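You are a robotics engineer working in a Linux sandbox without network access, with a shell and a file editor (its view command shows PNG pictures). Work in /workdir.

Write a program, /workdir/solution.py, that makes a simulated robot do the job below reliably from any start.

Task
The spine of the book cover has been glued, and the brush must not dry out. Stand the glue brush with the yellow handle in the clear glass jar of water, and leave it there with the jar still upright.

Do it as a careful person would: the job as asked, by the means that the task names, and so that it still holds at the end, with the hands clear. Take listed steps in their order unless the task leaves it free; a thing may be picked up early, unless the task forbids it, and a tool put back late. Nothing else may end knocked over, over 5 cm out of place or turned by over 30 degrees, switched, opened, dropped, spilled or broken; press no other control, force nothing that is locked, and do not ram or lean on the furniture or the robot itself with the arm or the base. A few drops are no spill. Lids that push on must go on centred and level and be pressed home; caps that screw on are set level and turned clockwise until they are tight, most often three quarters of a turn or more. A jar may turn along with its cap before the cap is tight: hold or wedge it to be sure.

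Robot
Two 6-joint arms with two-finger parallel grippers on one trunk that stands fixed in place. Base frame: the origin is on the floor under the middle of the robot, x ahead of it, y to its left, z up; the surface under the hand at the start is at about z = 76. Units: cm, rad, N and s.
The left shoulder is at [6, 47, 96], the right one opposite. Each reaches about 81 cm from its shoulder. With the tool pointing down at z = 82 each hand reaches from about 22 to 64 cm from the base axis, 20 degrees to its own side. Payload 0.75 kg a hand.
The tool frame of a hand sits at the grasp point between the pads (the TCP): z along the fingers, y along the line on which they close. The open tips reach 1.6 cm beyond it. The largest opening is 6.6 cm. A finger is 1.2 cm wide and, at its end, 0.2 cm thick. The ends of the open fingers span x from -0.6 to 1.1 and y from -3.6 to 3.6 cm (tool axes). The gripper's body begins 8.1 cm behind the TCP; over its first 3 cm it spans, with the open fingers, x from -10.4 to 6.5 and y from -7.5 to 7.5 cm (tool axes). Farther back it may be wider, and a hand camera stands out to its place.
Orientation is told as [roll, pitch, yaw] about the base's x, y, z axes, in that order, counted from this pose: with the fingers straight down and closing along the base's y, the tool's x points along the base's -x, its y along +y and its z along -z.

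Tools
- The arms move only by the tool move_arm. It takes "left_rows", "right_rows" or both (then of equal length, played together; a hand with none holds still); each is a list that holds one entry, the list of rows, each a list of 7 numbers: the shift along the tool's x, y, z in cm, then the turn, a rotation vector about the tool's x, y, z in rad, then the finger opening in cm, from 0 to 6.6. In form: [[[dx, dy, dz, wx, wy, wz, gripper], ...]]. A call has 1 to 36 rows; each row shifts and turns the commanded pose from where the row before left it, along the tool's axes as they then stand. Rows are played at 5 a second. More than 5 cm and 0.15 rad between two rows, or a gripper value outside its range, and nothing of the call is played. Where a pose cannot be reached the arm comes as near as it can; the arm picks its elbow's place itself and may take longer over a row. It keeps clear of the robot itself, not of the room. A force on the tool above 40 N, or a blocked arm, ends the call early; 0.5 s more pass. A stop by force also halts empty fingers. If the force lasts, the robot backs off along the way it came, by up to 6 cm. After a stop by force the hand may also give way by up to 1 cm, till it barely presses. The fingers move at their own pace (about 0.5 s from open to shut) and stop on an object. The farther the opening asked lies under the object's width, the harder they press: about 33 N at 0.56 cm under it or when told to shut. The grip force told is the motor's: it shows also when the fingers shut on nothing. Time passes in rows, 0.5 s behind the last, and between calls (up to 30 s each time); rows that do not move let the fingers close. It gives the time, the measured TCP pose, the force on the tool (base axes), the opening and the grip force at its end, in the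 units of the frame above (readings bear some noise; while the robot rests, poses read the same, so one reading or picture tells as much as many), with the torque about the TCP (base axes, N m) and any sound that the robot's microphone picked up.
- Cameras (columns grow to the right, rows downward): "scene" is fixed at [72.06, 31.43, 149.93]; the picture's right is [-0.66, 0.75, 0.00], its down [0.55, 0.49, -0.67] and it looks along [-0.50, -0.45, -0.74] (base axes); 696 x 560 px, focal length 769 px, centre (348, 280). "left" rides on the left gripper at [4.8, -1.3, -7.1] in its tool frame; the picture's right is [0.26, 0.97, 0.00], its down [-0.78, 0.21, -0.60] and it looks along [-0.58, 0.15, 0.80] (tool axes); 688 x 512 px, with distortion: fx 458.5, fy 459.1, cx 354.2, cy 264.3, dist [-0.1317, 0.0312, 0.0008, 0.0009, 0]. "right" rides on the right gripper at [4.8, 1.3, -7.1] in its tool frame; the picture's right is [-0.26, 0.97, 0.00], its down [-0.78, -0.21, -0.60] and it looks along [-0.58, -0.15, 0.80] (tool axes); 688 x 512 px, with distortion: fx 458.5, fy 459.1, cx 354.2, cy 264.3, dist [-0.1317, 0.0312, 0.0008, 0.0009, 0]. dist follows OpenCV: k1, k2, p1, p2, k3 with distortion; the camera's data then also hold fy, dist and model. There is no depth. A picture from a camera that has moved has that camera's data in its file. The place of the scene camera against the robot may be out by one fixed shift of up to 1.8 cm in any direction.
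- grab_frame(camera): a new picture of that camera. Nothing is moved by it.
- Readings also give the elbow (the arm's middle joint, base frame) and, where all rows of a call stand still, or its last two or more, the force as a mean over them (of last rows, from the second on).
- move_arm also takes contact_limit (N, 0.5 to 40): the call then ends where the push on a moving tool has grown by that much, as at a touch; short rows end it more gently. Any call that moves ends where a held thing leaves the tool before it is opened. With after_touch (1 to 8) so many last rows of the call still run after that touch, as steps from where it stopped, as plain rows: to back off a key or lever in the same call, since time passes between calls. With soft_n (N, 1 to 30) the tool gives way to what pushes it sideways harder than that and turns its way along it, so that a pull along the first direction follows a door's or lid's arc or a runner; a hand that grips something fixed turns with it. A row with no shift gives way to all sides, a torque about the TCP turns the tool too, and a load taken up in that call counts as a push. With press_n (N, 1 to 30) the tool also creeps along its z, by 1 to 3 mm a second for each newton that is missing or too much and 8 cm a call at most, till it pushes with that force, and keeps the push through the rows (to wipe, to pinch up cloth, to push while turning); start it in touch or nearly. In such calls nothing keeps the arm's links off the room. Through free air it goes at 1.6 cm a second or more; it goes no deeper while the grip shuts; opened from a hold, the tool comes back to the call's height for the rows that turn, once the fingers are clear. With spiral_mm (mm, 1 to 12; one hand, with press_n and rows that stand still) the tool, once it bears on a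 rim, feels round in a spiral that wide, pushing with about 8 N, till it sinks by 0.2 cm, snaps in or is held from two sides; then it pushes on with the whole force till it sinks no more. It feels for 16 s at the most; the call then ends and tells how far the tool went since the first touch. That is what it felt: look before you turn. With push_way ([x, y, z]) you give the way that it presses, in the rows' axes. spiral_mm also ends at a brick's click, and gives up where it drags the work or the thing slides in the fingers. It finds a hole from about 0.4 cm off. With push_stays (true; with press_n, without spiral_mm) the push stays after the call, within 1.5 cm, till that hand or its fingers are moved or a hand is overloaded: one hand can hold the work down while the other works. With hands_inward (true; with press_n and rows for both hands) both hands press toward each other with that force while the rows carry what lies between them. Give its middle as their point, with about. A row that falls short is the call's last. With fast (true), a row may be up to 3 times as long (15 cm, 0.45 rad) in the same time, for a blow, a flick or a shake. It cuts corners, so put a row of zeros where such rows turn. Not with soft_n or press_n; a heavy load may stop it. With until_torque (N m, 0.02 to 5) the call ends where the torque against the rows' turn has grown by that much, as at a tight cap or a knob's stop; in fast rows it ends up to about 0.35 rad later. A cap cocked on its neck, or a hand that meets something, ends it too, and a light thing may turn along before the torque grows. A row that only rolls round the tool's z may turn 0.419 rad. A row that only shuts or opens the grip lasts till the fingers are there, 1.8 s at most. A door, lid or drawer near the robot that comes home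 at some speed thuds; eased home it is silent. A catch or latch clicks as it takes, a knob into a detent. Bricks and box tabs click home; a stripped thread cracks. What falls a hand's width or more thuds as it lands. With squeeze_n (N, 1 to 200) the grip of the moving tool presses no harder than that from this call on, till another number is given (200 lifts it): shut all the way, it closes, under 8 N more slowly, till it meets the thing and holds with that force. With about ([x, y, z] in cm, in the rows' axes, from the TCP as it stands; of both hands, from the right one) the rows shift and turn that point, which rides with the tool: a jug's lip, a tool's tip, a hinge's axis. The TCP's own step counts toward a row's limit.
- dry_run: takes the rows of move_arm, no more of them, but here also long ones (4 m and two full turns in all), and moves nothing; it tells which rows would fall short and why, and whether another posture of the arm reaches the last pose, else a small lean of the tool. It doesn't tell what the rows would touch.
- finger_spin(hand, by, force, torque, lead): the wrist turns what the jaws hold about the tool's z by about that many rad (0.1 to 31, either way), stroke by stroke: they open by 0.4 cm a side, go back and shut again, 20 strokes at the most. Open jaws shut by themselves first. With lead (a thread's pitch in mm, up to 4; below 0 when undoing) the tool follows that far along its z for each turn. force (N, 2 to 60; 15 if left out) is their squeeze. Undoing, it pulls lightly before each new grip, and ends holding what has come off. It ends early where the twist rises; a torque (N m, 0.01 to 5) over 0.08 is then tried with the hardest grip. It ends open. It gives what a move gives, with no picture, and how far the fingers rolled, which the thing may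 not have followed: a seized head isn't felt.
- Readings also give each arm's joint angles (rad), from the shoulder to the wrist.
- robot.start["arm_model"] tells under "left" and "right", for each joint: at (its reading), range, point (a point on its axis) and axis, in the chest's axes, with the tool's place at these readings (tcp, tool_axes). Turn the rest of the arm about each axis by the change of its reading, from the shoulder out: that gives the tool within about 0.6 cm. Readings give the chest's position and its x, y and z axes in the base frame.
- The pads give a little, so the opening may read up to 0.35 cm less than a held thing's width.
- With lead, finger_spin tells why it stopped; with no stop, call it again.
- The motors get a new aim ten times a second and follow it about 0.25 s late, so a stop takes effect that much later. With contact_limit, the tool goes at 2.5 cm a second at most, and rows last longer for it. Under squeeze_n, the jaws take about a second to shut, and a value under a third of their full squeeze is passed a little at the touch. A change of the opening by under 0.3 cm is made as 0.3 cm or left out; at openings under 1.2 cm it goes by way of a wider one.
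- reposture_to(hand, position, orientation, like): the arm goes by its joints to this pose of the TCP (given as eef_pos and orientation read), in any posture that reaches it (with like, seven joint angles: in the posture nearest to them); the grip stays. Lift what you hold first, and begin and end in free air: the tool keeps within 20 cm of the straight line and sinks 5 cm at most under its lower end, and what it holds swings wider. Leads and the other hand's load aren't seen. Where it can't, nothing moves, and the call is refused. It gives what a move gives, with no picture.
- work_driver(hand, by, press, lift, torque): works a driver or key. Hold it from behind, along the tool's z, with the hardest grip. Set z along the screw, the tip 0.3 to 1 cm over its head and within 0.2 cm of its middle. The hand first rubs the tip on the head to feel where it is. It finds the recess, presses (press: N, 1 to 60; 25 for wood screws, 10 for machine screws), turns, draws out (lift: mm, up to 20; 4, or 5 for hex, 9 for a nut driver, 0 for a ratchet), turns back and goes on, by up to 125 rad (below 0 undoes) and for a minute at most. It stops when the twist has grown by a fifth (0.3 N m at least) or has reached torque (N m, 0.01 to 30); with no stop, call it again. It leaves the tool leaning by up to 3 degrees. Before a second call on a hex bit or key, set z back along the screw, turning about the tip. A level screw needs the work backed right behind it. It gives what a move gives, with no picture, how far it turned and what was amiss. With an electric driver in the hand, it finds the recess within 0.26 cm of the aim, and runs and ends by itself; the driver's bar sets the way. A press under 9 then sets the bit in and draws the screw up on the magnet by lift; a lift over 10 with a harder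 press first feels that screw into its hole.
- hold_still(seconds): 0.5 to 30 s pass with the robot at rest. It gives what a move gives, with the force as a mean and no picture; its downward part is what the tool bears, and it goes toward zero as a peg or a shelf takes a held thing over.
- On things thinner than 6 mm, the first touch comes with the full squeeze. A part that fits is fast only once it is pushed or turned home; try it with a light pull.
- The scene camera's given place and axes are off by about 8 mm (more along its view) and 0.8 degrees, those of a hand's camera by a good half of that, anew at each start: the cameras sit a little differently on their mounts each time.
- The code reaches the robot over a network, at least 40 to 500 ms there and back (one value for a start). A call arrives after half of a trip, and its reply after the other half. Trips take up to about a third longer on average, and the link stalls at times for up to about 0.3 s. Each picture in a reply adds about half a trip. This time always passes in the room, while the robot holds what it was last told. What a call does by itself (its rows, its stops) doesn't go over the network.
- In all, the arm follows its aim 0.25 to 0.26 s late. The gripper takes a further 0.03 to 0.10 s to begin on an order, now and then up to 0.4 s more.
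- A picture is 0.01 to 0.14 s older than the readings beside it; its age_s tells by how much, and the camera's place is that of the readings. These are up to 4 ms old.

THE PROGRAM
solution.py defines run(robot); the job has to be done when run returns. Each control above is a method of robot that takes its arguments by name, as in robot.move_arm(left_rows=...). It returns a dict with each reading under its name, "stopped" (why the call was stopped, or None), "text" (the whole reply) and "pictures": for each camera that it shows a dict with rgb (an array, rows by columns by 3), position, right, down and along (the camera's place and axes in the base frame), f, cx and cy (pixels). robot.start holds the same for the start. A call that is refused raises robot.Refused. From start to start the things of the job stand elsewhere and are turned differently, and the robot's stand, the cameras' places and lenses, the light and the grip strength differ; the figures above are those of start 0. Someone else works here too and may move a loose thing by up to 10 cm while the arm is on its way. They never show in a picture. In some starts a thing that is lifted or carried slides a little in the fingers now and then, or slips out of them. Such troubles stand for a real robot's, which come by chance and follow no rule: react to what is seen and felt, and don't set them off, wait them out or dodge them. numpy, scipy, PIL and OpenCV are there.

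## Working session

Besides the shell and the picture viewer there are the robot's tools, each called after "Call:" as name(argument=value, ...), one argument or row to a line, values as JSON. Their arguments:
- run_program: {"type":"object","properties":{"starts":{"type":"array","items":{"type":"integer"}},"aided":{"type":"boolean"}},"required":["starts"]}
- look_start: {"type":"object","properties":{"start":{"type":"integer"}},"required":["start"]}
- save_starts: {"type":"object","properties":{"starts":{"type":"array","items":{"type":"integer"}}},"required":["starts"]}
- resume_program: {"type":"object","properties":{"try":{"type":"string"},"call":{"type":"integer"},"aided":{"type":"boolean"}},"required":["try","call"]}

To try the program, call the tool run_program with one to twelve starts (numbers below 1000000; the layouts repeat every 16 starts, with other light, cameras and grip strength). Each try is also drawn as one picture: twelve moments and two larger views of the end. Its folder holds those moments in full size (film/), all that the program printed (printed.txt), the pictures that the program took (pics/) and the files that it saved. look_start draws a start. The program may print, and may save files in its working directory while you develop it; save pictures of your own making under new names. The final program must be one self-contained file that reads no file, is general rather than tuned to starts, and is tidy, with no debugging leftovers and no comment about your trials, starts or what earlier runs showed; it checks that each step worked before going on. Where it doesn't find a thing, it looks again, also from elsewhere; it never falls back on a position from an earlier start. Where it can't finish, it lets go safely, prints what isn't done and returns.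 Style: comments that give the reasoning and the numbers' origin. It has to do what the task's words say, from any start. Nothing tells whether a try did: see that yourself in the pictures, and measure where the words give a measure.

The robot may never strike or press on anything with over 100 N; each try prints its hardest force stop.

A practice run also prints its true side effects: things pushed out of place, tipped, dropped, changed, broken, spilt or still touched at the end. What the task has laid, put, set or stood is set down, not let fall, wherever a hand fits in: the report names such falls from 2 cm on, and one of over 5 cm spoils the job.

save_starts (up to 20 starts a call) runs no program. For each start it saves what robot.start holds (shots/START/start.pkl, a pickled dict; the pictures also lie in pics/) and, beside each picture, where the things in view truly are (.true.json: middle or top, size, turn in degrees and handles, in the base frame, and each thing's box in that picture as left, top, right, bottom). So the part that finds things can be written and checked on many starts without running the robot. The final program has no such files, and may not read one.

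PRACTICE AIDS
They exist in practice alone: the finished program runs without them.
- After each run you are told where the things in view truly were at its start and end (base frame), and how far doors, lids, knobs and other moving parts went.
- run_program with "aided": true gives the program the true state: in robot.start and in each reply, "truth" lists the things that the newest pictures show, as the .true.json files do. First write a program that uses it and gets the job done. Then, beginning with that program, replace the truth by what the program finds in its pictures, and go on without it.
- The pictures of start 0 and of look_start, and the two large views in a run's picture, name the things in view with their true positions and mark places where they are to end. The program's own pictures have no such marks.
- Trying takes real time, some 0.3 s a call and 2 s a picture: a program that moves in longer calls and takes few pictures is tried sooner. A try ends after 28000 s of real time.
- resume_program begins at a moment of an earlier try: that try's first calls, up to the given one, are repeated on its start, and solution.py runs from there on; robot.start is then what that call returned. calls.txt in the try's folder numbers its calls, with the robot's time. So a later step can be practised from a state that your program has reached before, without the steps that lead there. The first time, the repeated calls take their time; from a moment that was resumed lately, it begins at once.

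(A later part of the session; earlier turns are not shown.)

View /workdir/runs/012_start27/film.png

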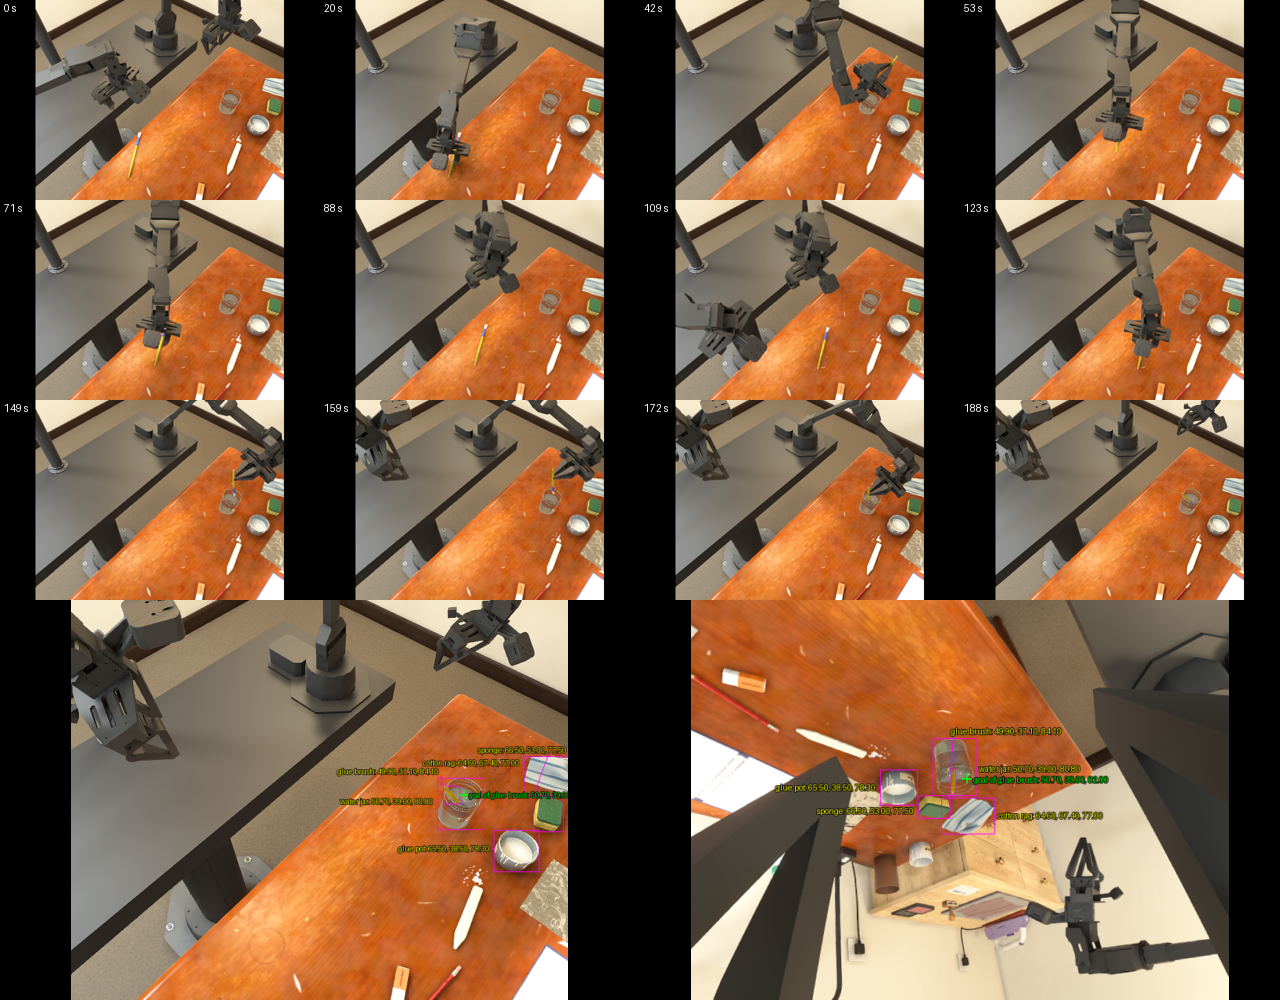

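```bash
cd /workdir && wc -l dev/p1.py dev/p2.py dev/dbg.py && cat dev/build.sh && cat dev/p1.py
```

```text
  541 dev/p1.py
  636 dev/p2.py
   56 dev/dbg.py
 1233 total
cd /workdir; cat dev/p1.py dev/p2.py > dev/sol.py; cat dev/sol.py dev/dbg.py > solution.py
"""Stand the yellow glue brush, bristles down, in the glass jar of water.

One arm pinches the handle off the table, turns the brush upright and lowers it
to the bottom of the jar. The read poses are some degrees off and the holding
hand cannot see the bristles, so the other hand and the scene camera measure
the brush against the jar before it goes in. Where no grip serves both the
pick and the jar, the brush is first laid down at a handier place.

Units are cm, rad, N and s, in the base frame unless said otherwise.
"""
from collections import namedtuple

import cv2
import numpy as np
from numpy.linalg import norm
from scipy.ndimage import map_coordinates
from scipy.optimize import least_squares, minimize
from scipy.spatial.transform import Rotation

UP = np.array([0.0, 0.0, 1.0])
TABLE_Z = 76.0  # as told; the fingers feel for the exact height

# The brush, measured in pictures: distances from the bristles' tip to the blue
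# ferrule, to the yellow handle and to the handle's tail.
FERRULE_AT, HANDLE_AT, TAIL_AT = 2.2, 6.0, 18.6
BRUSH_R = 0.4
# The jar, measured likewise: outer radius, height, water level, inner floor.
JAR_R, JAR_H, WATER_H, JAR_FLOOR = 3.7, 9.5, 6.7, 0.4

# The fingertips end 1.6 beyond the TCP, so with them on the table the handle's
# axis is pinched one radius short of that.
FINGERTIP = 1.6
PINCH = np.array([0.0, 0.0, FINGERTIP - BRUSH_R])
WIDE_OPEN = 6.6
PICK_OPEN = 3.6  # 1.4 to spare on each side of the handle
HELD_WIDTH = (0.2, 1.2)  # the tapered handle, less what the pads give

# The hand as balls (x, y, z, radius) in the tool frame, from its told size and
# its outline in pictures. The first six are the fingers at PICK_OPEN.
HAND_BALLS = np.array(
    [(0, y, -1.5, 1.2) for y in (-2.3, 2.3)]
    + [(x, y, -5.3, 1.5) for x in (-1.8, 1.8) for y in (-2.9, 2.9)]
    + [(x, y, -9.4, 1.7) for x in (-1.2, 1.0) for y in (-6.3, -3.3, 3.3, 6.3)]  # rail
    + [(0, 0, -13, 4), (0, 0, -19, 4)]  # motor and wrist
    + [(-9.5, 0, -12.7, 3.3), (5.2, 1, -8.4, 1.5), (5.2, -1, -8.4, 1.5)]  # cameras
)
FINGER_BALLS = 6
BRACKET_BALL = HAND_BALLS[-3]
# The robot's own deck: front edge and top, from the shoulder (found by dry runs).
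DECK_AHEAD, DECK_BELOW = 11.0, 12.7


class Setback(Exception):
    """A step did not work; the job goes on from a fresh look at the table."""


# ---------------------------------------------------------------- geometry

def unit(v):
    return v / np.maximum(norm(v, axis=-1, keepdims=True), 1e-12)


def dot(a, b):
    return (a * b).sum(-1)


def bearing(azimuth, rise=0.0):
    """Unit vector(s) at this azimuth and this angle above the level."""
    azimuth, rise = np.broadcast_arrays(azimuth, rise)
    flat = np.cos(rise)
    return np.stack([flat * np.cos(azimuth), flat * np.sin(azimuth), np.sin(rise)], -1)


def turn(rotvec):
    return Rotation.from_rotvec(rotvec).as_matrix()


def frame(first, second):
    """Right-handed axes, as columns, from two square unit vectors."""
    first, second = np.broadcast_arrays(first, second)
    return np.stack([first, second, np.cross(first, second)], -1)


def combinations(*values):
    return [grid.ravel() for grid in np.meshgrid(*values, indexing="ij")]


def on_table(point):
    return np.array([point[0], point[1], TABLE_Z])


def segment_distance(point, a, b):
    share = np.clip(dot(point - a, b - a) / dot(b - a, b - a), 0, 1)
    return norm(a + share[..., None] * (b - a) - point, axis=-1)


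class Pose(namedtuple("Pose", "p R")):
    """Place and axes (columns) of a thing, or a stack of these.

    A brush's pose sits at the bristles' tip. Its first axis runs up the handle
    and its second is the way from which the fingers come on to it.
    """

    def __mul__(self, other):
        return Pose(self.at(other.p), self.R @ other.R)

    def at(self, point):
        return self.p + (self.R @ np.asarray(point, float)[..., None])[..., 0]

    def along(self, distance):
        return self.p + distance * self.R[..., 0]

    def inverse(self):
        back = Pose(0.0, np.swapaxes(self.R, -1, -2))
        return Pose(-back.at(self.p), back.R)

    def shifted(self, by):
        return Pose(self.p + by, self.R)

    def pick(self, i):
        return Pose(self.p[i], self.R[i])


def lying(tip, azimuth):
    """A brush on the table, its handle running off at this azimuth."""
    return Pose(tip, frame(bearing(azimuth), -UP))


def standing(jar, azimuth, lean):
    """A brush on the jar's floor, as far from the wall below as from the rim above."""
    back = bearing(azimuth) * np.tan(lean)[..., None] * (JAR_H - JAR_FLOOR) / 2
    return Pose(jar + JAR_FLOOR * UP - back,
                frame(bearing(azimuth, np.pi / 2 - lean), bearing(azimuth, -lean)))


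def pinched(side, tilt, grip):
    """A brush in the tool frame, pinched this far from its tip.

    The bristles point to the tool's +x (side 1) or -x (side -1), and the hand
    tilts back over the tail, which lets it stay steeper over the jar.
    """
    zero = np.zeros_like(tilt)
    handle = np.stack([-side * np.cos(tilt), zero, -np.sin(tilt)], -1)
    onto = np.stack([-side * np.sin(tilt), zero, np.cos(tilt)], -1)
    return Pose(PINCH - grip[..., None] * handle, frame(handle, onto))


# ------------------------------------------------------------------ seeing

class View:
    """A picture, freed of lens distortion, with its camera's told pose."""

    def __init__(self, camera, picture):
        self.camera, self.on_hand = camera, camera != "scene"
        self.place = np.array(picture["position"], float)
        self.axes = np.array([picture[k] for k in ("right", "down", "along")], float)
        # How far the told pose may be off (cm, rad), from the robot's description.
        self.doubt = (0.8, 0.05) if self.on_hand else (1.3, 0.015)
        self.f = float(picture["f"])
        self.centre = np.array([picture["cx"], picture["cy"]]) - 0.5
        self.rgb = np.ascontiguousarray(picture["rgb"], np.uint8)
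        if "dist" in picture:
            pad = 40  # keeps the corners that straightening pushes outward
            (cx, cy), (rows, cols) = self.centre, self.rgb.shape[:2]
            bent = np.array([[self.f, 0, cx], [0, picture["fy"], cy], [0, 0, 1]])
            straight = np.array([[self.f, 0, cx + pad], [0, self.f, cy + pad], [0, 0, 1]])
            maps = cv2.initUndistortRectifyMap(
                bent, np.array(picture["dist"], float), None, straight,
                (cols + 2 * pad, rows + 2 * pad), cv2.CV_32FC1)
            self.rgb = cv2.remap(self.rgb, *maps, cv2.INTER_LINEAR)
            self.centre = self.centre + pad
        smooth = cv2.GaussianBlur(self.rgb.astype(np.float32), (0, 0), 0.6)  # against grain
        self.hue, self.saturation, self.value = cv2.split(cv2.cvtColor(smooth, cv2.COLOR_RGB2HSV))
        self.paleness = (smooth.min(2) + 4) / (self.value + 4)
        # For glass: a coarse and a fine picture, each with its reach in pixels.
        self.stages = [(cv2.GaussianBlur(self.paleness, (0, 0), blur), reach)
                       for blur, reach in ((1.5, 4), (0.7, 3))]
        red, green, blue = cv2.split(smooth)
        self.yellowness = (np.minimum(red, green) - blue - abs(red - green)) / (self.value + 4)
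        self.wood = self.colour(8, 35, 0.45, 45)
        self.blue = self.colour(205, 275, 0.25, 35)
        self.light = (self.value > 120) & (self.yellowness < 0.2)  # neither robot nor handle

    def colour(self, hue_from, hue_to, saturation, value):
        return ((self.hue > hue_from) & (self.hue < hue_to)
                & (self.saturation > saturation) & (self.value > value)).astype(np.uint8)

    def project(self, points):
        local = (points - self.place) @ self.axes.T
        return self.centre + self.f * local[..., :2] / np.maximum(local[..., 2:], 1e-3)

    def ray(self, pixels):
        return unit((pixels - self.centre) / self.f @ self.axes[:2] + self.axes[2])

    def on_level(self, pixels, z):
        ray = self.ray(pixels)
        return self.place + ray * (z - self.place[2]) / np.minimum(ray[..., 2:], -1e-3)

    def scale(self, point):
        """Pixels per cm at this point."""
        return self.f / max((point - self.place) @ self.axes[2], 1.0)

    def corrected(self, error):
        """The projection, given the camera's error (shift, turn) in units of its doubt."""
        shift, spin = error[:3] * self.doubt[0], turn(error[3:] * self.doubt[1])
        return lambda points: self.project(self.place + (points - self.place - shift) @ spin)


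def sample(image, pixels, mode="constant"):
    return map_coordinates(image, [pixels[..., 1], pixels[..., 0]], float, order=1, mode=mode)


# The glass has no colour of its own, but four of its edges show pale against
# the wood: the near foot, the water's far edge, the far rim and the wet sides.
FOOT, WATER, RIM, SIDES = range(4)
JarSight = namedtuple("JarSight", "view foot axis score")


def jar_outline():
    """Rows of point, outward way, tangent and edge; x points to the camera."""
    rows = []
    arcs = ((FOOT, -70, 70, 20, JAR_R - 0.15, 0.2),  # the foot is rounded off
            (WATER, 115, 245, 20, JAR_R - 0.35, WATER_H),  # inside the wall
            (RIM, 70, 290, 30, JAR_R, JAR_H - 0.1))
    for edge, first, last, count, radius, z in arcs:
        for out in bearing(np.radians(np.linspace(first, last, count))):
            rows.append([*(radius * out + z * UP), *out, *np.cross(UP, out), edge])
    for out in bearing(np.radians([-82, 82])):
        for z in np.linspace(1, 4.5, 6):
            rows.append([*(JAR_R * out + z * UP), *out, *UP, SIDES])
    return np.array(rows)


JAR_OUTLINE = jar_outline()


def jar_contrast(view, pale, reach, feet, axis=UP, outline=JAR_OUTLINE):
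    """For jars at these feet, how well each outline point shows (-1 to 1).

    The rim must be paler than both its sides, reach pixels away; the other
    edges paler within than without. A clear edge has a contrast of 0.3 to 0.5.
    """
    across = unit(np.cross(axis, view.place - feet))
    axes = np.swapaxes(frame(np.cross(across, axis), across), 1, 2)
    points = feet[:, None] + outline[:, :3] @ axes
    pixels = view.project(points)
    outward = view.project(points + 0.05 * outline[:, 3:6] @ axes) - pixels
    tangent = view.project(points + 0.05 * outline[:, 6:9] @ axes) - pixels
    normal = unit(tangent[..., ::-1] * [1, -1])
    normal *= reach * np.sign(dot(normal, outward))[..., None]
    inner, on, outer = (sample(pale, pixels + k * normal, "nearest") for k in (-1, 0, 1))
    contrast = np.where(outline[:, 9] == RIM, 2 * (on - np.maximum(inner, outer)), inner - outer)
    return np.tanh(contrast / 0.3)


def jar_score(contrast):
    """The weakest edge counts for half, so that a pot or a patch of glare fails."""
    edges = np.stack([contrast[:, JAR_OUTLINE[:, 9] == e].mean(1) for e in range(4)], 1)
    return (edges.mean(1) + edges.min(1)) / 2


def refine_jar(view, foot):
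    """Fit the outline's place, range and (for the camera's error) tilt."""
    middle = foot + WATER_H * UP
    sight = unit(middle - view.place)
    steps = frame(sight, unit(np.cross(sight, UP))) * [1.5, 0.3, 0.3]  # range shows least

    def jar_at(x):
        axis = unit(UP + view.doubt[1] * np.array([x[3], x[4], 0]))
        return (middle + steps @ x[:3] - WATER_H * axis)[None], axis

    def cost(x, pale, reach):
        return 0.005 * dot(x[3:], x[3:]) - jar_contrast(view, pale, reach, *jar_at(x)).mean()

    x = np.zeros(5)
    for stage in view.stages:
        options = dict(initial_simplex=np.r_[[x], x + 0.6 * np.eye(5)], xatol=0.03, fatol=1e-3)
        x = minimize(cost, x, stage, "Nelder-Mead", options=options).x
    feet, axis = jar_at(x)
    score = jar_score(jar_contrast(view, *view.stages[-1], feet, axis))[0]
    return JarSight(view, feet[0], axis, score)


def see_jar(view, near=None):
    """The upright jar in this view, or None. It may have been moved 10 cm from near."""
    rows, cols = view.hue.shape
    pixels = np.mgrid[0:cols:3, 0:rows:3].reshape(2, -1).T
    # To a tilted hand camera the table seems higher or lower than it is.
    levels = TABLE_Z + np.array([-2, 0, 2] if view.on_hand else [0])
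    feet = np.concatenate([view.on_level(pixels, z + WATER_H) for z in levels]) - WATER_H * UP
    feet = feet[(feet[:, 0] > 17) & (feet[:, 0] < 80) & (abs(feet[:, 1]) < 90)]  # in reach
    if near is not None:
        feet = feet[norm(feet - near, axis=1) < 16]
    few = JAR_OUTLINE[JAR_OUTLINE[:, 9] <= WATER][::5]  # a quick first sieve
    feet = feet[jar_contrast(view, *view.stages[0], feet, outline=few).mean(1) > 0.3]
    scores = jar_score(jar_contrast(view, *view.stages[0], feet))
    fits = []
    while len(feet) and len(fits) < 4:
        best = feet[scores.argmax()]
        fits.append(refine_jar(view, best))
        apart = norm(view.project(feet) - view.project(best), axis=1) > 12
        feet, scores = feet[apart], scores[apart]
    # A jar in plain view scores 0.5 to 0.9; with one edge absent 0.375 is the most.
    return max((fit for fit in fits if fit.score > 0.38), key=lambda fit: fit.score, default=None)


def jar_has_gone(before, view):
    """Whether bare wood shows where this camera saw the water before; a hand may hide it."""
    azimuth, z = combinations(np.radians(np.arange(0, 360, 15)), np.arange(1, WATER_H))
    water = before.foot + (JAR_R - 1) * bearing(azimuth) + z[:, None] * before.axis
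    then, now = (sample(v.paleness, v.project(water)) for v in (before.view, view))
    bare = (then - now > 0.15) & (sample(view.wood, view.project(water)) > 0.5)
    return norm(view.place - before.view.place) < 1 and bare.mean() > 0.2  # a shift of about 2 cm


# ends: pixels on the axis at both ends of what shows, the bristles' side first.
# marks: pixels of FERRULE_AT, HANDLE_AT and TAIL_AT, as far as they show.
BrushSight = namedtuple("BrushSight", "view ends width marks")


def blobs(mask):
    count, labels, stats, _ = cv2.connectedComponentsWithStats(mask)
    large = sorted((i for i in range(1, count) if stats[i, 4] >= 12), key=lambda i: -stats[i, 4])
    return [np.argwhere(labels == i)[:, ::-1].astype(float) for i in large[:30]]


def bar(pixels):
    """Middle, direction, length and width of the bar that these pixels fill."""
    spread, ways = np.linalg.eigh(np.cov(pixels.T))
    width, length = np.sqrt(12 * np.maximum(spread, 0) + 1)
    return pixels.mean(0), ways[:, 1], length, width


def trace_stick(view, seed, yellows, blues):
    """Grow a yellow bar into a sighting; fingers or glints may cut it in pieces."""
    middle, way, length, width = bar(seed)
    if length < 2.2 * width:
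        return None

    def in_line(blob, gap):
        along, off = abs((blob - middle) @ way), abs((blob - middle) @ [-way[1], way[0]])
        return (np.mean(off < 0.8 * width + 1 + 0.04 * along) > 0.85
                and along.min() < length / 2 + gap * width)

    def unbroken(blob):
        between = np.linspace(middle, blob.mean(0), 100)
        return sample(view.wood | view.blue, between).sum() < 3

    yellow = np.concatenate([b for b in yellows if b is seed or in_line(b, 8) and unbroken(b)])
    blue = np.concatenate([b for b in blues if in_line(b, 14)] + [np.empty((0, 2))])
    if len(blue):
        if (np.median(blue, 0) - yellow.mean(0)) @ way > 0:
            way = -way
        beyond = (yellow @ way).min() - blue @ way
        blue = blue[(beyond > -width) & (beyond < 9 * width)]
        if len(blue) < 0.3 * width ** 2 or abs(beyond).min() > 3 + width / 2:
            blue = blue[:0]  # not a ferrule that joins this handle
    middle, refined, _, _ = bar(np.r_[yellow, blue])
    way = refined * np.sign(refined @ way)

    def ends_of(pixels):
        return middle + np.percentile((pixels - middle) @ way, [0.2, 99.8])[:, None] * way

    ends, marks = ends_of(yellow), {}
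    past = (3 + width * np.array([[0.2], [0.5], [0.8]])) * way
    if len(blue):
        ferrule = ends_of(blue)
        marks[HANDLE_AT] = (ferrule[1] + ends[0]) / 2
        ends[0] = ferrule[0]
        if sample(view.light, ends[0] - past).min() > 0.5:  # the white bristles
            marks[FERRULE_AT] = ends[0]
    elif sample(view.wood, ends[0] - past).sum() > sample(view.wood, ends[1] + past).sum():
        ends, past = ends[::-1], -past
    if sample(view.wood | view.light, ends[1] + past).min() > 0.5:  # it ends, rather than being hidden
        marks[TAIL_AT] = ends[1]
    return BrushSight(view, ends, width, marks)


def prominence(sight):
    """The length in pixels over which the stick is blue, or yellower than both its flanks."""
    view, (first, last) = sight.view, sight.ends
    across = unit(last - first)[::-1] * [1, -1] * (sight.width + 2)
    lanes = np.linspace(first, last, 60) + np.multiply.outer([-1, 1, -0.2, 0, 0.2], across)[:, None]
    yellowness = sample(view.yellowness, lanes)
    contrast = np.tanh((yellowness[2:].max(0) - yellowness[:2].max(0)) / 0.15)
    return (2 * np.maximum(contrast, sample(view.blue, lanes[3])).mean() - 1) * norm(last - first)


def sticks(view):
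    """Sightings of all yellow sticks in the view, the clearest and most complete first."""
    blues, sights = blobs(view.blue), []
    # The wood's hue is near 22 degrees and the handle's near 55. No one limit
    # parts them: warm light reddens the handle and glare turns the wood yellow.
    for hue, saturation in ((36, 0.55), (45, 0.35), (50, 0.62), (52, 0.2)):
        yellows = blobs(view.colour(hue, 80, saturation, 40))
        sights += filter(None, (trace_stick(view, seed, yellows, blues) for seed in yellows))
    ranks = [prominence(sight) * (1 + 0.1 * len(sight.marks)) for sight in sights]
    return [sights[i] for i in np.argsort(ranks)[::-1] if ranks[i] > 0]


def brush_misfit(sight, project, brush, blur):
    """How far a sighting lies from this brush, in units of what the picture can tell.

    That is blur pixels, and on the brush 0.05 cm across it and 0.2 cm along it.
    """
    def scale(at):
        return sight.view.scale(brush.along(at))

    tip, tail = project(brush.along(np.array([[HANDLE_AT], [TAIL_AT - 3]])))
    way = unit(tail - tip)
    across = (sight.ends - tip) @ [-way[1], way[0]] / (blur + 0.05 * scale(TAIL_AT / 2))
    along = [(pixel - project(brush.along(at))) @ way / (blur + 0.2 * scale(at))
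             for at, pixel in sight.marks.items()]
    return np.r_[across, along]


def see_lying(view, jar):
    """The brush lying on the table, known by its colours and sizes, or None."""
    z = TABLE_Z + BRUSH_R
    for sight in sticks(view):
        if HANDLE_AT not in sight.marks:
            continue
        ends = view.on_level(sight.ends, z)
        marks = {at - HANDLE_AT: view.on_level(pixel, z) for at, pixel in sight.marks.items()}
        if (2 < norm(ends[1] - ends[0]) < 24 and 0.3 < sight.width / view.scale(ends.mean(0)) < 1.7
                and all(abs(norm(place - marks[0]) - abs(at)) < 1 + 0.15 * abs(at)
                        for at, place in marks.items())
                and (jar is None or norm((marks[0] - jar)[:2]) > JAR_R)):
            way = unit(ends[1] - ends[0])
            joint = np.mean([place - at * way for at, place in marks.items()], 0)
            return lying(joint - HANDLE_AT * way, np.arctan2(way[1], way[0]))
    return None


def fit_lying(sights, guess, pivots):
    """The lying brush as the read hand has to meet it, and the worst misfit.

    The sightings come from one hand on its way down. The whole hand is turned
    about its fingertips (pivots) by one unknown error, which shows as the
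    height changes.
    """
    azimuth = np.arctan2(guess.R[1, 0], guess.R[0, 0])

    def brush_at(x):
        way = azimuth + x[3]
        middle = on_table(guess.along(TAIL_AT / 2)) + BRUSH_R * UP + x[:3] * [8, 8, 0.5]
        return lying(middle - TAIL_AT / 2 * bearing(way), way)

    def misfit(x):
        spin = turn(x[4:] * sights[0].view.doubt[1] * [1, 1, 0])
        # The camera's own error on its mount, half a degree, is 4 pixels.
        parts = [brush_misfit(s, lambda q, s=s, c=c: s.view.project(c + (q - c) @ spin), brush_at(x), 4)
                 for s, c in zip(sights, pivots)]
        return np.concatenate(parts + [x])

    fit = least_squares(misfit, np.zeros(7), loss="soft_l1", f_scale=2)
    return brush_at(fit.x), abs(fit.fun).max()


def see_held(view, expected):
    """The sighting of the held brush, which may have slid or swung in the fingers."""
    grip, joint = view.project(expected.along(np.array([[13.0], [HANDLE_AT]])))
    scale = view.scale(expected.along(HANDLE_AT))
    for sight in sticks(view):
        way = unit(sight.ends[1] - sight.ends[0])
        if (HANDLE_AT in sight.marks and 0.4 < sight.width / scale < 1.5
                and norm(sight.marks[HANDLE_AT] - joint) < 10 * scale
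                and abs((grip - sight.ends[0]) @ [-way[1], way[0]]) < 7 * scale):
            return sight
    return None


def fit_held(pairs, hand, hold):
    """The held brush and the jar's foot, from views that each show both.

    Each camera's error is an unknown too; the jar pins it down, so the brush
    comes out right against the jar. Also returns the typical misfit.
    """
    guess = hand * hold
    pinch, closing = hand.at(PINCH), hand.R[:, 1]
    grip = (pinch - guess.p) @ guess.R[:, 0]
    foot = on_table(np.mean([jar.foot for jar, _ in pairs], 0))

    def things_at(x):
        # Between flat pads the brush can swing and slide, but hardly turn sideways.
        axes = turn(0.4 * x[0] * closing + 0.07 * x[1] * guess.R[:, 1]) @ guess.R
        tip = pinch + 0.7 * axes[:, 1:] @ x[2:4] - (grip + 2.5 * x[4]) * axes[:, 0]
        return Pose(tip, axes), foot + [5 * x[5], 5 * x[6], 0]

    def misfit(x):
        brush, jar_foot = things_at(x)
        parts = []
        for (jar, sight), error in zip(pairs, x[7:].reshape(-1, 6)):
            view, project = jar.view, jar.view.corrected(error)
            seen = view.project(np.array([jar.foot, jar.foot + JAR_H * jar.axis]))
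            parts.append((project(np.array([jar_foot, jar_foot + JAR_H * UP])) - seen).ravel() / 1.2)
            away = norm(jar_foot - view.place - error[:3] * view.doubt[0])
            parts.append([(away / norm(jar.foot - view.place) - 1) / 0.025])  # from its size
            parts.append(brush_misfit(sight, project, brush, 0.7))
        return np.concatenate(parts + [x])

    fit = least_squares(misfit, np.zeros(7 + 6 * len(pairs)), loss="soft_l1", f_scale=2)
    return (*things_at(fit.x), np.sqrt(2 * fit.cost / len(fit.fun)))


def see_standing(jar):
    """The sighting of a handle that rises out of this jar's mouth, or None."""
    view = jar.view
    mouth = jar.foot + JAR_H * jar.axis
    scale = view.scale(mouth)
    # Where the tail can be: the bristles anywhere from mid-floor to the far wall.
    azimuth, back = combinations(np.radians(np.arange(0, 360, 5)), np.arange(-3, 3.1, 0.5))
    tips = jar.foot + JAR_FLOOR * jar.axis - back[:, None] * bearing(azimuth)
    rests = mouth + (JAR_R - 2 * BRUSH_R) * bearing(azimuth)
    tails = view.project(tips + TAIL_AT * unit(rests - tips))
    for sight in sticks(view):
        if 0.35 < sight.width / scale < 1.6:
            for lower, tail in (sight.ends, sight.ends[::-1]):
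                off = np.maximum(norm(tails - tail, axis=1), segment_distance(view.project(rests), lower, tail))
                if off.min() < 1.2 * scale:
                    return sight
    return None


def camera_side_error(view, hand, opening):
    """How far the camera truly sits from its told place along the jaws, or None.

    The dark fingertips are in view and must lie evenly about the tool's axis.
    """
    tips = []
    for side in (-1, 1):
        x, y = combinations(np.arange(-1.5, 2.5, 0.04), side * np.arange(0.3, opening, 0.04))
        pixels = view.project(hand.at(np.stack([x, y, np.full_like(x, FINGERTIP)], -1)))
        finger = (sample(view.paleness, pixels) > 0.55) & (sample(view.value, pixels) < 120)
        mask = finger.reshape(100, -1).astype(np.uint8)
        finger = cv2.morphologyEx(mask, cv2.MORPH_OPEN, np.ones((3, 3))).ravel() > 0
        if not finger.any() or x[finger].max() > 2.2:  # lost against something dark
            return None
        tips.append(y[finger & (x > x[finger].max() - 0.1)].mean())
    return -np.mean(tips) if abs(tips[1] - tips[0] - opening - 0.3) < 0.6 else None
```

```bash
cd /workdir && sed -n 1,420p dev/p2.py
```

```text
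# -------------------------------------------------------------------- arms

# Spots (ahead, outward) on which each hand looks down to search its half of
# the table, and the one over which it is out of the other's way.
SEARCH_SPOTS = ((42, 14), (42, 42), (58, 16), (34, 26), (56, 48))
ASIDE = (44, 52)


class Arm:
    """One arm: its kinematics, its readings and its moves."""

    DOWN = np.diag([-1.0, 1.0, -1.0])  # the tool's axes at orientation [0, 0, 0]

    def __init__(self, robot, name, readings):
        self.robot, self.name, self.readings = robot, name, readings
        model = robot.start["arm_model"][name]
        shoulder, elbow, wrist = (np.array(model["point"][i]) for i in (1, 3, 5))
        self.shoulder = readings["chest position"] + shoulder @ np.array(readings["chest axes"])
        self.side = np.sign(self.shoulder[1])
        self.upper, self.fore = norm(elbow - shoulder), norm(wrist - elbow)
        self.hand_length = norm(model["tcp"] - wrist)
        # The upper arm is cranked: its line leans further than its joint reads.
        crank = np.arccos((elbow - shoulder)[2] / self.upper) - model["at"][1]
        self.lean_limit = model["range"][1][1] + crank
        self.roll_limit, self.bend_limit = model["range"][6][1], model["range"][5][1]
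        self.aim, self.opening = self.pose, WIDE_OPEN  # as last commanded
        self.hold = None  # the brush in the tool frame, while it is held
        view = View(name, robot.start["pictures"][name])
        self.mount = self.pose.inverse() * Pose(view.place, view.axes.T)  # of its camera
        self.camera_error = 0.0
        self.partner = None  # the other arm

    @property
    def pose(self):
        spin = Rotation.from_euler("xyz", self.readings[self.name + "_orientation"])
        return Pose(np.array(self.readings[self.name + "_eef_pos"]), spin.as_matrix() @ self.DOWN)

    @property
    def width(self):
        return self.readings[self.name + "_width"]

    @property
    def upward_force(self):
        return self.readings[self.name + "_contact_force"][2]

    def wrist(self, pose):
        return pose.p - self.hand_length * pose.R[..., 2]

    def elbow(self, joints):
        return self.shoulder + self.upper * bearing(joints[..., 0], np.pi / 2 - joints[..., 1])

    def joints(self, pose):
        """Swing, lean, elbow, forearm roll, wrist bend and tool roll; elbow up, wrist down."""
        out = self.wrist(pose) - self.shoulder
        span = np.clip(norm(out, axis=-1), 5, self.upper + self.fore - 1e-3)
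        swing = np.arctan2(out[..., 1], out[..., 0])
        lean = np.arccos(unit(out)[..., 2]) - np.arccos(
            (self.upper ** 2 + span ** 2 - self.fore ** 2) / (2 * self.upper * span))
        elbow = np.arccos((span ** 2 - self.upper ** 2 - self.fore ** 2) / (2 * self.upper * self.fore))
        fore, across = bearing(swing, np.pi / 2 - lean - elbow), bearing(swing + np.pi / 2)
        y, z = pose.R[..., 1], pose.R[..., 2]
        hinge = unit(np.cross(fore, z))
        return np.stack([swing, lean, elbow,
                         np.arctan2(dot(z, across), dot(z, np.cross(across, fore))),
                         np.arccos(np.clip(dot(z, fore), -1, 1)),
                         np.arctan2(dot(np.cross(hinge, y), z), dot(hinge, y))], -1)

    def pose_of(self, joints):
        swing, lean, elbow = joints[:, :3].T
        fore = Rotation.from_euler("ZY", np.c_[swing, lean + elbow]).as_matrix()
        axes = fore @ Rotation.from_euler("ZYZ", joints[:, 3:]).as_matrix()
        return Pose(self.elbow(joints) + self.fore * fore[..., 2] + self.hand_length * axes[..., 2], axes)

    def ease(self, pose):
        """Room for corrections at this pose: 0 at a limit, 1 with some 3 cm or 15 degrees."""
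        joints, wrist = self.joints(pose), self.wrist(pose)
        _, lean, _, fore_roll, bend, roll = np.moveaxis(joints, -1, 0)
        out = wrist - self.shoulder
        bracket = segment_distance(pose.at(BRACKET_BALL[:3]), wrist, self.elbow(joints))
        return np.min([(self.upper + self.fore - 0.6 - norm(out, axis=-1)) / 3,
                       (norm(out[..., :2], axis=-1) - 18) / 3,  # clear of its own base
                       (self.lean_limit - lean) / 0.2,
                       (self.roll_limit - np.maximum(abs(fore_roll), abs(roll))) / 0.25,
                       (bend - 0.25) / 0.25,  # a straight wrist makes both rolls race
                       (self.bend_limit - bend) / 0.25,
                       (bracket - BRACKET_BALL[3] - 2) / 2], 0)

    def within_reach(self, pose):
        """The pose, drawn toward the shoulder as far as need be."""
        out = self.wrist(pose) - self.shoulder
        room = np.sqrt(max((self.upper + self.fore - 1.5) ** 2 - out[2] ** 2, 0))
        return pose.shifted(-unit(out * [1, 1, 0]) * max(norm(out[:2]) - room, 0))

    def balls(self, pose):
        """Centres and radii of balls that cover the hand, the forearm and the upper arm."""
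        elbow = self.elbow(self.joints(pose))
        parts = [pose.p[..., None, :] + HAND_BALLS[:, :3] @ np.swapaxes(pose.R, -1, -2),
                 np.linspace(self.wrist(pose), elbow, 5, endpoint=False, axis=-2),
                 np.linspace(elbow, self.shoulder, 4, endpoint=False, axis=-2)]
        return np.concatenate(parts, -2), np.r_[HAND_BALLS[:, 3], np.full(9, 3.5)]

    def partner_gap(self, pose, sinking=0.0):
        """Least gap to the other arm, as it stands or after sinking so far."""
        own, own_radii = self.balls(pose)
        centres, radii = self.partner.balls(self.partner.pose.shifted(-sinking * UP))
        gaps = norm(own[..., None, :] - centres, axis=-1) - radii - own_radii[:, None]
        return gaps.min((-1, -2))

    def clearance(self, pose, jar, clutter, hold=None):
        """Least gap to the jar, the deck and things up to clutter high on the table."""
        centres, radii = self.balls(pose)
        above = (centres[..., 2] - radii)[..., FINGER_BALLS:].min(-1) - TABLE_Z - clutter
        if hold is not None:
            brush = np.linspace((pose * hold).p, (pose * hold).along(TAIL_AT), 8, axis=-2)
            centres, radii = np.concatenate([centres, brush], -2), np.r_[radii, np.full(8, 1.0)]
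            above = np.minimum(above, brush[..., 2].min(-1) - TABLE_Z - clutter)
        gaps = [above]
        blocks = [(centres[..., 0] - self.shoulder[0] - DECK_AHEAD, self.shoulder[2] - DECK_BELOW)]
        if jar is not None:
            blocks.append((norm((centres - jar)[..., :2], axis=-1) - JAR_R, TABLE_Z + JAR_H))
        for beside, top in blocks:
            gap = np.hypot(np.maximum(beside, 0), np.maximum(centres[..., 2] - top, 0))
            gaps.append((gap - radii).min(-1))
        return np.min(gaps, 0)

    def play(self, poses, **options):
        """Command these poses, one to a row, and check that all went well."""
        for first in range(0, len(poses), 36):
            rows = []
            for pose in poses[first:first + 36]:
                step, self.aim = self.aim.inverse() * pose, pose
                rows.append([*step.p, *Rotation.from_matrix(step.R).as_rotvec(), self.opening])
            reply = self.robot.move_arm(**{self.name + "_rows": [np.array(rows).tolist()]}, **options)
            self.readings.update(reply)
            # Friction leaves the tool up to 3 cm off its aim; more means it was held up.
            trouble = reply["stopped"] or (norm(self.aim.p - self.pose.p) > 4.5 and "it fell short")
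            if trouble or "out of reach" in reply["text"]:
                self.aim = self.pose
            if self.hold is not None and self.width < HELD_WIDTH[0]:
                self.hold = None
                raise Setback("the brush slipped out of the fingers")
            if trouble:
                raise Setback(f"the {self.name} arm was held up: {trouble}")

    def line(self, target, step=2.0, **options):
        """Move the aim straight to the target, by step cm a row."""
        start = self.aim
        spin = Rotation.from_matrix(target.R @ start.R.T).as_rotvec()
        count = int(max(norm(target.p - start.p) / step, norm(spin) / 0.08)) + 1
        self.play([Pose(start.p + k * (target.p - start.p), turn(k * spin) @ start.R)
                   for k in np.arange(1, count + 1) / count], **options)

    def nudge(self, target, step=1.0, **options):
        """Like line, but allowing for as much lag as the soft joints have now."""
        now = self.pose
        self.line(Pose(self.aim.p + target.p - now.p, target.R @ now.R.T @ self.aim.R), step, **options)

    def route(self, target, jar):
        """The poses of a long move, or None if the other arm is in the way.

        Going by the joints keeps within their limits. The shoulder leans back
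        on the way as far as it takes to arch over what stands there.
        """
        start, end = self.joints(self.aim), self.joints(self.within_reach(target))

        def path(arch, count):
            share = (1 - np.cos(np.linspace(0, np.pi, count + 1))) / 2  # gentle at both ends
            joints = start + share[:, None] * (end - start)
            joints[:, 1] -= arch * np.sin(np.pi * share)
            return self.pose_of(joints)

        def shortfall(arch):
            poses = path(arch, 30)
            # The jar may be moved meanwhile, so keep above its height everywhere.
            gaps, apart = self.clearance(poses, jar, JAR_H, self.hold), self.partner_gap(poses)
            return max(min(gaps[0], gaps[-1], 3) - gaps.min(), min(apart[0], 4) - apart.min(), 0.3)

        arch = min(np.arange(0, 0.65, 0.05), key=shortfall)
        if shortfall(arch) > 1.5:
            return None
        for count in range(3, 200):  # a row may take 5 cm and 0.15 rad
            poses = path(arch, count)
            spins = Rotation.from_matrix(poses.R[1:] @ np.swapaxes(poses.R[:-1], 1, 2))
            if norm(np.diff(poses.p, axis=0), axis=1).max() < 4 and spins.magnitude().max() < 0.14:
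                break
        return [poses.pick(i) for i in range(1, count + 1)]

    def travel(self, target, jar):
        """Make a long move. If the other arm is in the way and idle, it stands aside first."""
        if abs(self.joints(self.within_reach(target)) - self.joints(self.aim)).max() < 0.01:
            return
        poses = self.route(target, jar)
        if poses is None and self.partner.hold is None:
            self.partner.play(self.partner.route(self.partner.lookout(*ASIDE), jar) or [])
            poses = self.route(target, jar)
        if poses is None:
            raise Setback(f"the {self.name} arm has no clear way")
        self.play(poses)

    def fingers(self, opening, rows=3):
        self.opening = opening
        self.play([self.aim] * rows)

    def touch_table(self):
        """Sink until the fingertips rest on the table.

        The read height then stalls, but so it does while friction changes
        sides, until the read force points up. The arm presses with about 18 N
        per cm, so two idle steps are 9 N. Friction alone stays under 22 N.
        """
        step, idle, sinking = 0.25, 0, False
        while not (sinking and idle >= 2) and self.upward_force < 22:
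            height = self.pose.p[2]
            if height < TABLE_Z - 1.5:
                raise Setback("the fingers did not meet the table")
            self.line(self.aim.shifted(-step * UP), step / 1.5)
            sunk = (height - self.pose.p[2]) / step
            idle = idle + 1 if sunk < 0.35 else 0
            sinking = sinking or (sunk > 0.7 and self.upward_force > 0)
        # Keep some 4 N: the fingers slide, yet a hand that sits askew sinks as they close.
        self.line(self.aim.shifted(1.5 * step * UP))

    def rise(self):
        """Lift the hand, and what it holds, straight up to 5 cm above the jar's height."""
        ends = [self.pose.p] + ([] if self.hold is None else [(self.pose * self.hold).p])
        lift = TABLE_Z + JAR_H + 5 - min(end[2] for end in ends)
        if lift > 1:
            self.line(self.within_reach(self.aim.shifted(lift * UP)), 1.5)

    def sighting_pose(self, spot, azimuth, rise, distance):
        """The pose, jaws about level, from which the hand's camera looks at this spot."""
        sight, own_sight = -bearing(azimuth, rise), self.mount.R[:, 2]
        axes = frame(sight, unit(np.cross(sight, bearing(azimuth - np.pi / 2))))
        axes = axes @ frame(own_sight, unit(np.cross(own_sight, [0, 1, 0]))).T
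        return Pose(spot - np.asarray(distance)[..., None] * sight - axes @ self.mount.p, axes)

    def lookout(self, ahead, outward):
        """The pose for a look down on this spot; 38 cm show about 60 by 40 cm of table."""
        spot = np.array([ahead, self.side * outward, TABLE_Z])
        return self.sighting_pose(spot, np.pi, np.radians(70), 38)


# ---------------------------------------------------------------- planning
# Merits run from 0 (barely possible) to 1 (room for every usual error).

FLAT_CLUTTER, TALL_CLUTTER = 1.2, 4.5  # an eraser by the brush, a glue pot by the jar
ENTRY_GAP = 2.0  # of the bristles over the rim while they are lined up


def pick_merit(arm, brush, hold, jar):
    """Of taking up, or laying down, the lying brush with this hold."""
    hand = brush * hold.inverse()
    return np.minimum(np.min([arm.ease(hand), arm.ease(hand.shifted(5 * UP)),
                              arm.clearance(hand, jar, FLAT_CLUTTER) / 3], 0), 1)


def over_mouth(brush, jar, gap):
    return Pose(np.broadcast_to(jar + (JAR_H + gap) * UP, brush.p.shape), brush.R)


def stand_merit(arm, brush, hold, jar):
    """Of standing the brush in the jar like this."""
    hand, entry = brush * hold.inverse(), over_mouth(brush, jar, ENTRY_GAP) * hold.inverse()
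    return np.minimum(np.min([arm.ease(hand), arm.ease(entry),
                              arm.clearance(hand, jar, TALL_CLUTTER) / 2], 0), 1)


def plan_stand(arm, hold, jar, coming_from=None):
    """The merit, azimuth and lean of the best way to stand the brush in the jar.

    Left alone it leans on the rim by 25 to 35 degrees. Let go at 20 degrees it
    hardly falls, yet it has 1.2 cm to spare at the wall and the rim.
    """
    azimuth, lean = np.radians(combinations(np.arange(0, 360, 10), [20, 10, 0, -15]))
    brush = standing(jar, azimuth, lean)
    merit = stand_merit(arm, brush, hold, jar) * (1 - 0.6 * (lean.max() - lean))
    rank = merit
    if coming_from is not None:  # of equals, take the one with the least turning
        way = arm.joints(brush * hold.inverse()) - arm.joints(coming_from)
        rank = merit / (1 + 0.05 * abs(way).max(1))
    best = rank.argmax()
    return merit[best], azimuth[best], lean[best]


def plan_post(arm, jar, used):
    """The best pose from which this free hand can watch the jar, or None.

    It should be close, clear of the other arm, not blinded by it, and at a
    good angle to the azimuths that are used already.
    """
    azimuth, rise, distance = combinations(
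        np.radians(np.arange(0, 360, 10)), np.radians([32, 42, 52]), [31, 38, 47, 58, 70])
    poses = arm.sighting_pose(jar + (JAR_H + 2.5) * UP, azimuth, rise, distance)
    gap = np.minimum(arm.partner_gap(poses), arm.partner_gap(poses, sinking=JAR_H))
    centres, radii = arm.partner.balls(arm.partner.pose)
    cameras = poses.at(arm.mount.p)[:, None]
    free = np.min([(segment_distance(centres, cameras, jar + z * UP) - radii).min(1)
                   for z in (0, JAR_H, JAR_H + 10)], 0)
    ahead = poses.p[:, 0] - arm.shoulder[0] - 6  # a post stands between the shoulders
    merit = np.min([arm.ease(poses) * 2, arm.clearance(poses, jar, JAR_H) / 3, (gap - 6) / 4,
                    free / 3, ahead / 3, np.ones_like(gap)], 0)
    # From above and from the robot's side the rim shows best: against the wood.
    merit *= (0.6 + 0.4 * np.sin(rise)) * (1 - 0.5 * np.maximum(np.cos(azimuth), 0)) / distance
    for taken in used:
        merit *= np.minimum(abs(np.sin(azimuth - taken)) / 0.7 + 0.05, 1)
    merit /= 1 + 0.05 * abs(arm.joints(poses) - arm.joints(arm.aim)).max(1)
    ranked = (poses.pick(i) for i in np.argsort(-merit)[:20] if merit[i] > 0)
    return next((pose for pose in ranked if arm.route(pose, jar)), None)


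class Planner:
    """Chooses the arm and the hold, given where the jar stands."""

    def __init__(self, arms, jar):
        self.arms, self.jar = arms, jar
        side, tilt, grips = combinations(
            [-1, 1], np.radians(np.arange(-30, 41, 10)), [6.5, 9.5, 13, 14.5, 16.5])
        self.holds = pinched(side, tilt, grips)
        # Upright fingers get most pad on to the handle, which is thin near its tail.
        self.firmness = 1 - 0.3 * tilt ** 2 - 0.08 * np.maximum(grips - 13, 0)
        # For the jar, the grip must be firm and keep the fingers above the rim.
        self.standing = {
            arm: np.array([plan_stand(arm, self.holds.pick(i), jar)[0] if JAR_H + 2 < grip < 15
                           else -1 for i, grip in enumerate(grips)]) for arm in arms}

    def best(self, brush, to_jar):
        """Merit, arm and hold for picking up the brush, and for standing it if to_jar."""
        options = []
        for arm in self.arms:
            merit = pick_merit(arm, brush, self.holds, self.jar)
            if to_jar:
                merit = np.minimum(merit, self.standing[arm])
            merit = merit * self.firmness
            options.append((merit.max(), arm, self.holds.pick(merit.argmax())))
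        return max(options, key=lambda option: option[0])

    def handier_place(self, arm, hold, former, views):
        """Where on bare wood this arm should lay the brush for a hold that serves the jar."""
        x, y, azimuth = combinations(np.arange(-15, 16, 5), np.arange(-30, 31, 5),
                                     np.radians(np.arange(0, 360, 30)))
        shift = np.c_[x, y, 0 * x]
        places = lying(former.along(TAIL_AT / 2) + shift - TAIL_AT / 2 * bearing(azimuth), azimuth)
        # The patch reaches 3 cm beyond the brush, for the fingers and the cameras' errors.
        along, beside = combinations(np.arange(-3, TAIL_AT + 3), np.arange(-3, 4))
        patches = places.p[:, None] + np.c_[along, 0 * along, beside] @ np.swapaxes(places.R, 1, 2)
        # The colours of wood and handle both count: the brush still lay there in these views.
        bare = np.max([sample(view.colour(8, 80, 0.4, 40), view.project(patches)).mean(1)
                       for view in views], 0)
        merit = pick_merit(arm, places, hold, self.jar)
        free = (bare > 0.94) & (norm(patches - self.jar, axis=-1).min(1) > JAR_R + 2) & (merit > 0.3)
        ranked = [(min(merit[i], self.best(places.pick(i), True)[0], 0.8)
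                   + 3 * (bare[i] - 1) - 0.005 * norm(shift[i]), i) for i in np.flatnonzero(free)]
        return places.pick(max(ranked)[1]) if ranked else former


# --------------------------------------------------------------------- job

class Job:
    def __init__(self, robot):
        self.robot = robot
        readings = dict(robot.start)
        self.arms = left, right = [Arm(robot, name, readings) for name in ("left", "right")]
        left.partner, right.partner = right, left
        self.views = [View(*item) for item in robot.start["pictures"].items()]
        self.jar = None  # its foot
        self.brush = None  # as it lies, or lay before it was lifted

    def look(self, camera):
        return View(camera, self.robot.grab_frame(camera=camera)["pictures"][camera])

    def go_empty(self, arm, pose):
        arm.opening = WIDE_OPEN  # takes the fingers out of the camera's view
        arm.travel(pose, self.jar)

    def stand_aside(self, arm):
        self.go_empty(arm, arm.lookout(*ASIDE))

    def survey(self):
        """Find the jar and the lying brush; True if the brush stands in the jar instead.

        Each move of the hands also clears another part of the scene camera's view.
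        """
        jar_seen, self.brush = False, None
        for spot in (None,) + SEARCH_SPOTS:
            if spot:
                # The hand that is nearer the other's half goes first, to make room.
                for arm in sorted(self.arms, key=lambda arm: arm.side * arm.pose.p[1]):
                    self.go_empty(arm, arm.lookout(*spot))
                self.views = [self.look(camera) for camera in ("scene", "left", "right")]
            jars = [jar for jar in map(see_jar, self.views) if jar]
            if jars:
                surest = max(jars, key=lambda jar: jar.score).foot
                jars = [jar for jar in jars if norm(jar.foot - surest) < 7]
                jar_seen, self.jar = True, on_table(np.mean([jar.foot for jar in jars], 0))
            # The scene camera's word counts last, as it is the best calibrated.
            for view in sorted(self.views, key=lambda view: not view.on_hand):
                self.brush = see_lying(view, self.jar) or self.brush
            if jar_seen and self.brush:
                return False
            if any(map(see_standing, jars)) and self.stands_in_jar():
                return True
        raise Setback("the brush was not found" if jar_seen else "the upright jar was not found")

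    def sight_lying(self, arm):
        """The brush in the hand's camera, near where it is expected; the ferrule may be out of view."""
        view, expected = self.look(arm.name), self.brush
        error = camera_side_error(view, arm.pose, arm.width)
        if error is not None:
            arm.camera_error = error
        view.place = view.place + arm.camera_error * arm.pose.R[:, 1]
        for sight in sticks(view):
            ends = view.on_level(sight.ends, TABLE_Z + BRUSH_R)
            if HANDLE_AT not in sight.marks and (ends[1] - ends[0]) @ expected.R[:, 0] < 0:
                sight = sight._replace(ends=sight.ends[::-1], marks={})
            off = segment_distance(ends, expected.p, expected.along(TAIL_AT)).min()
            width = sight.width / view.scale(ends.mean(0))
            if off < 12 and norm(ends[1] - ends[0]) > 2 and 0.3 < width < 1.5:
                return sight
        raise Setback("the brush is no longer under the hand")
```

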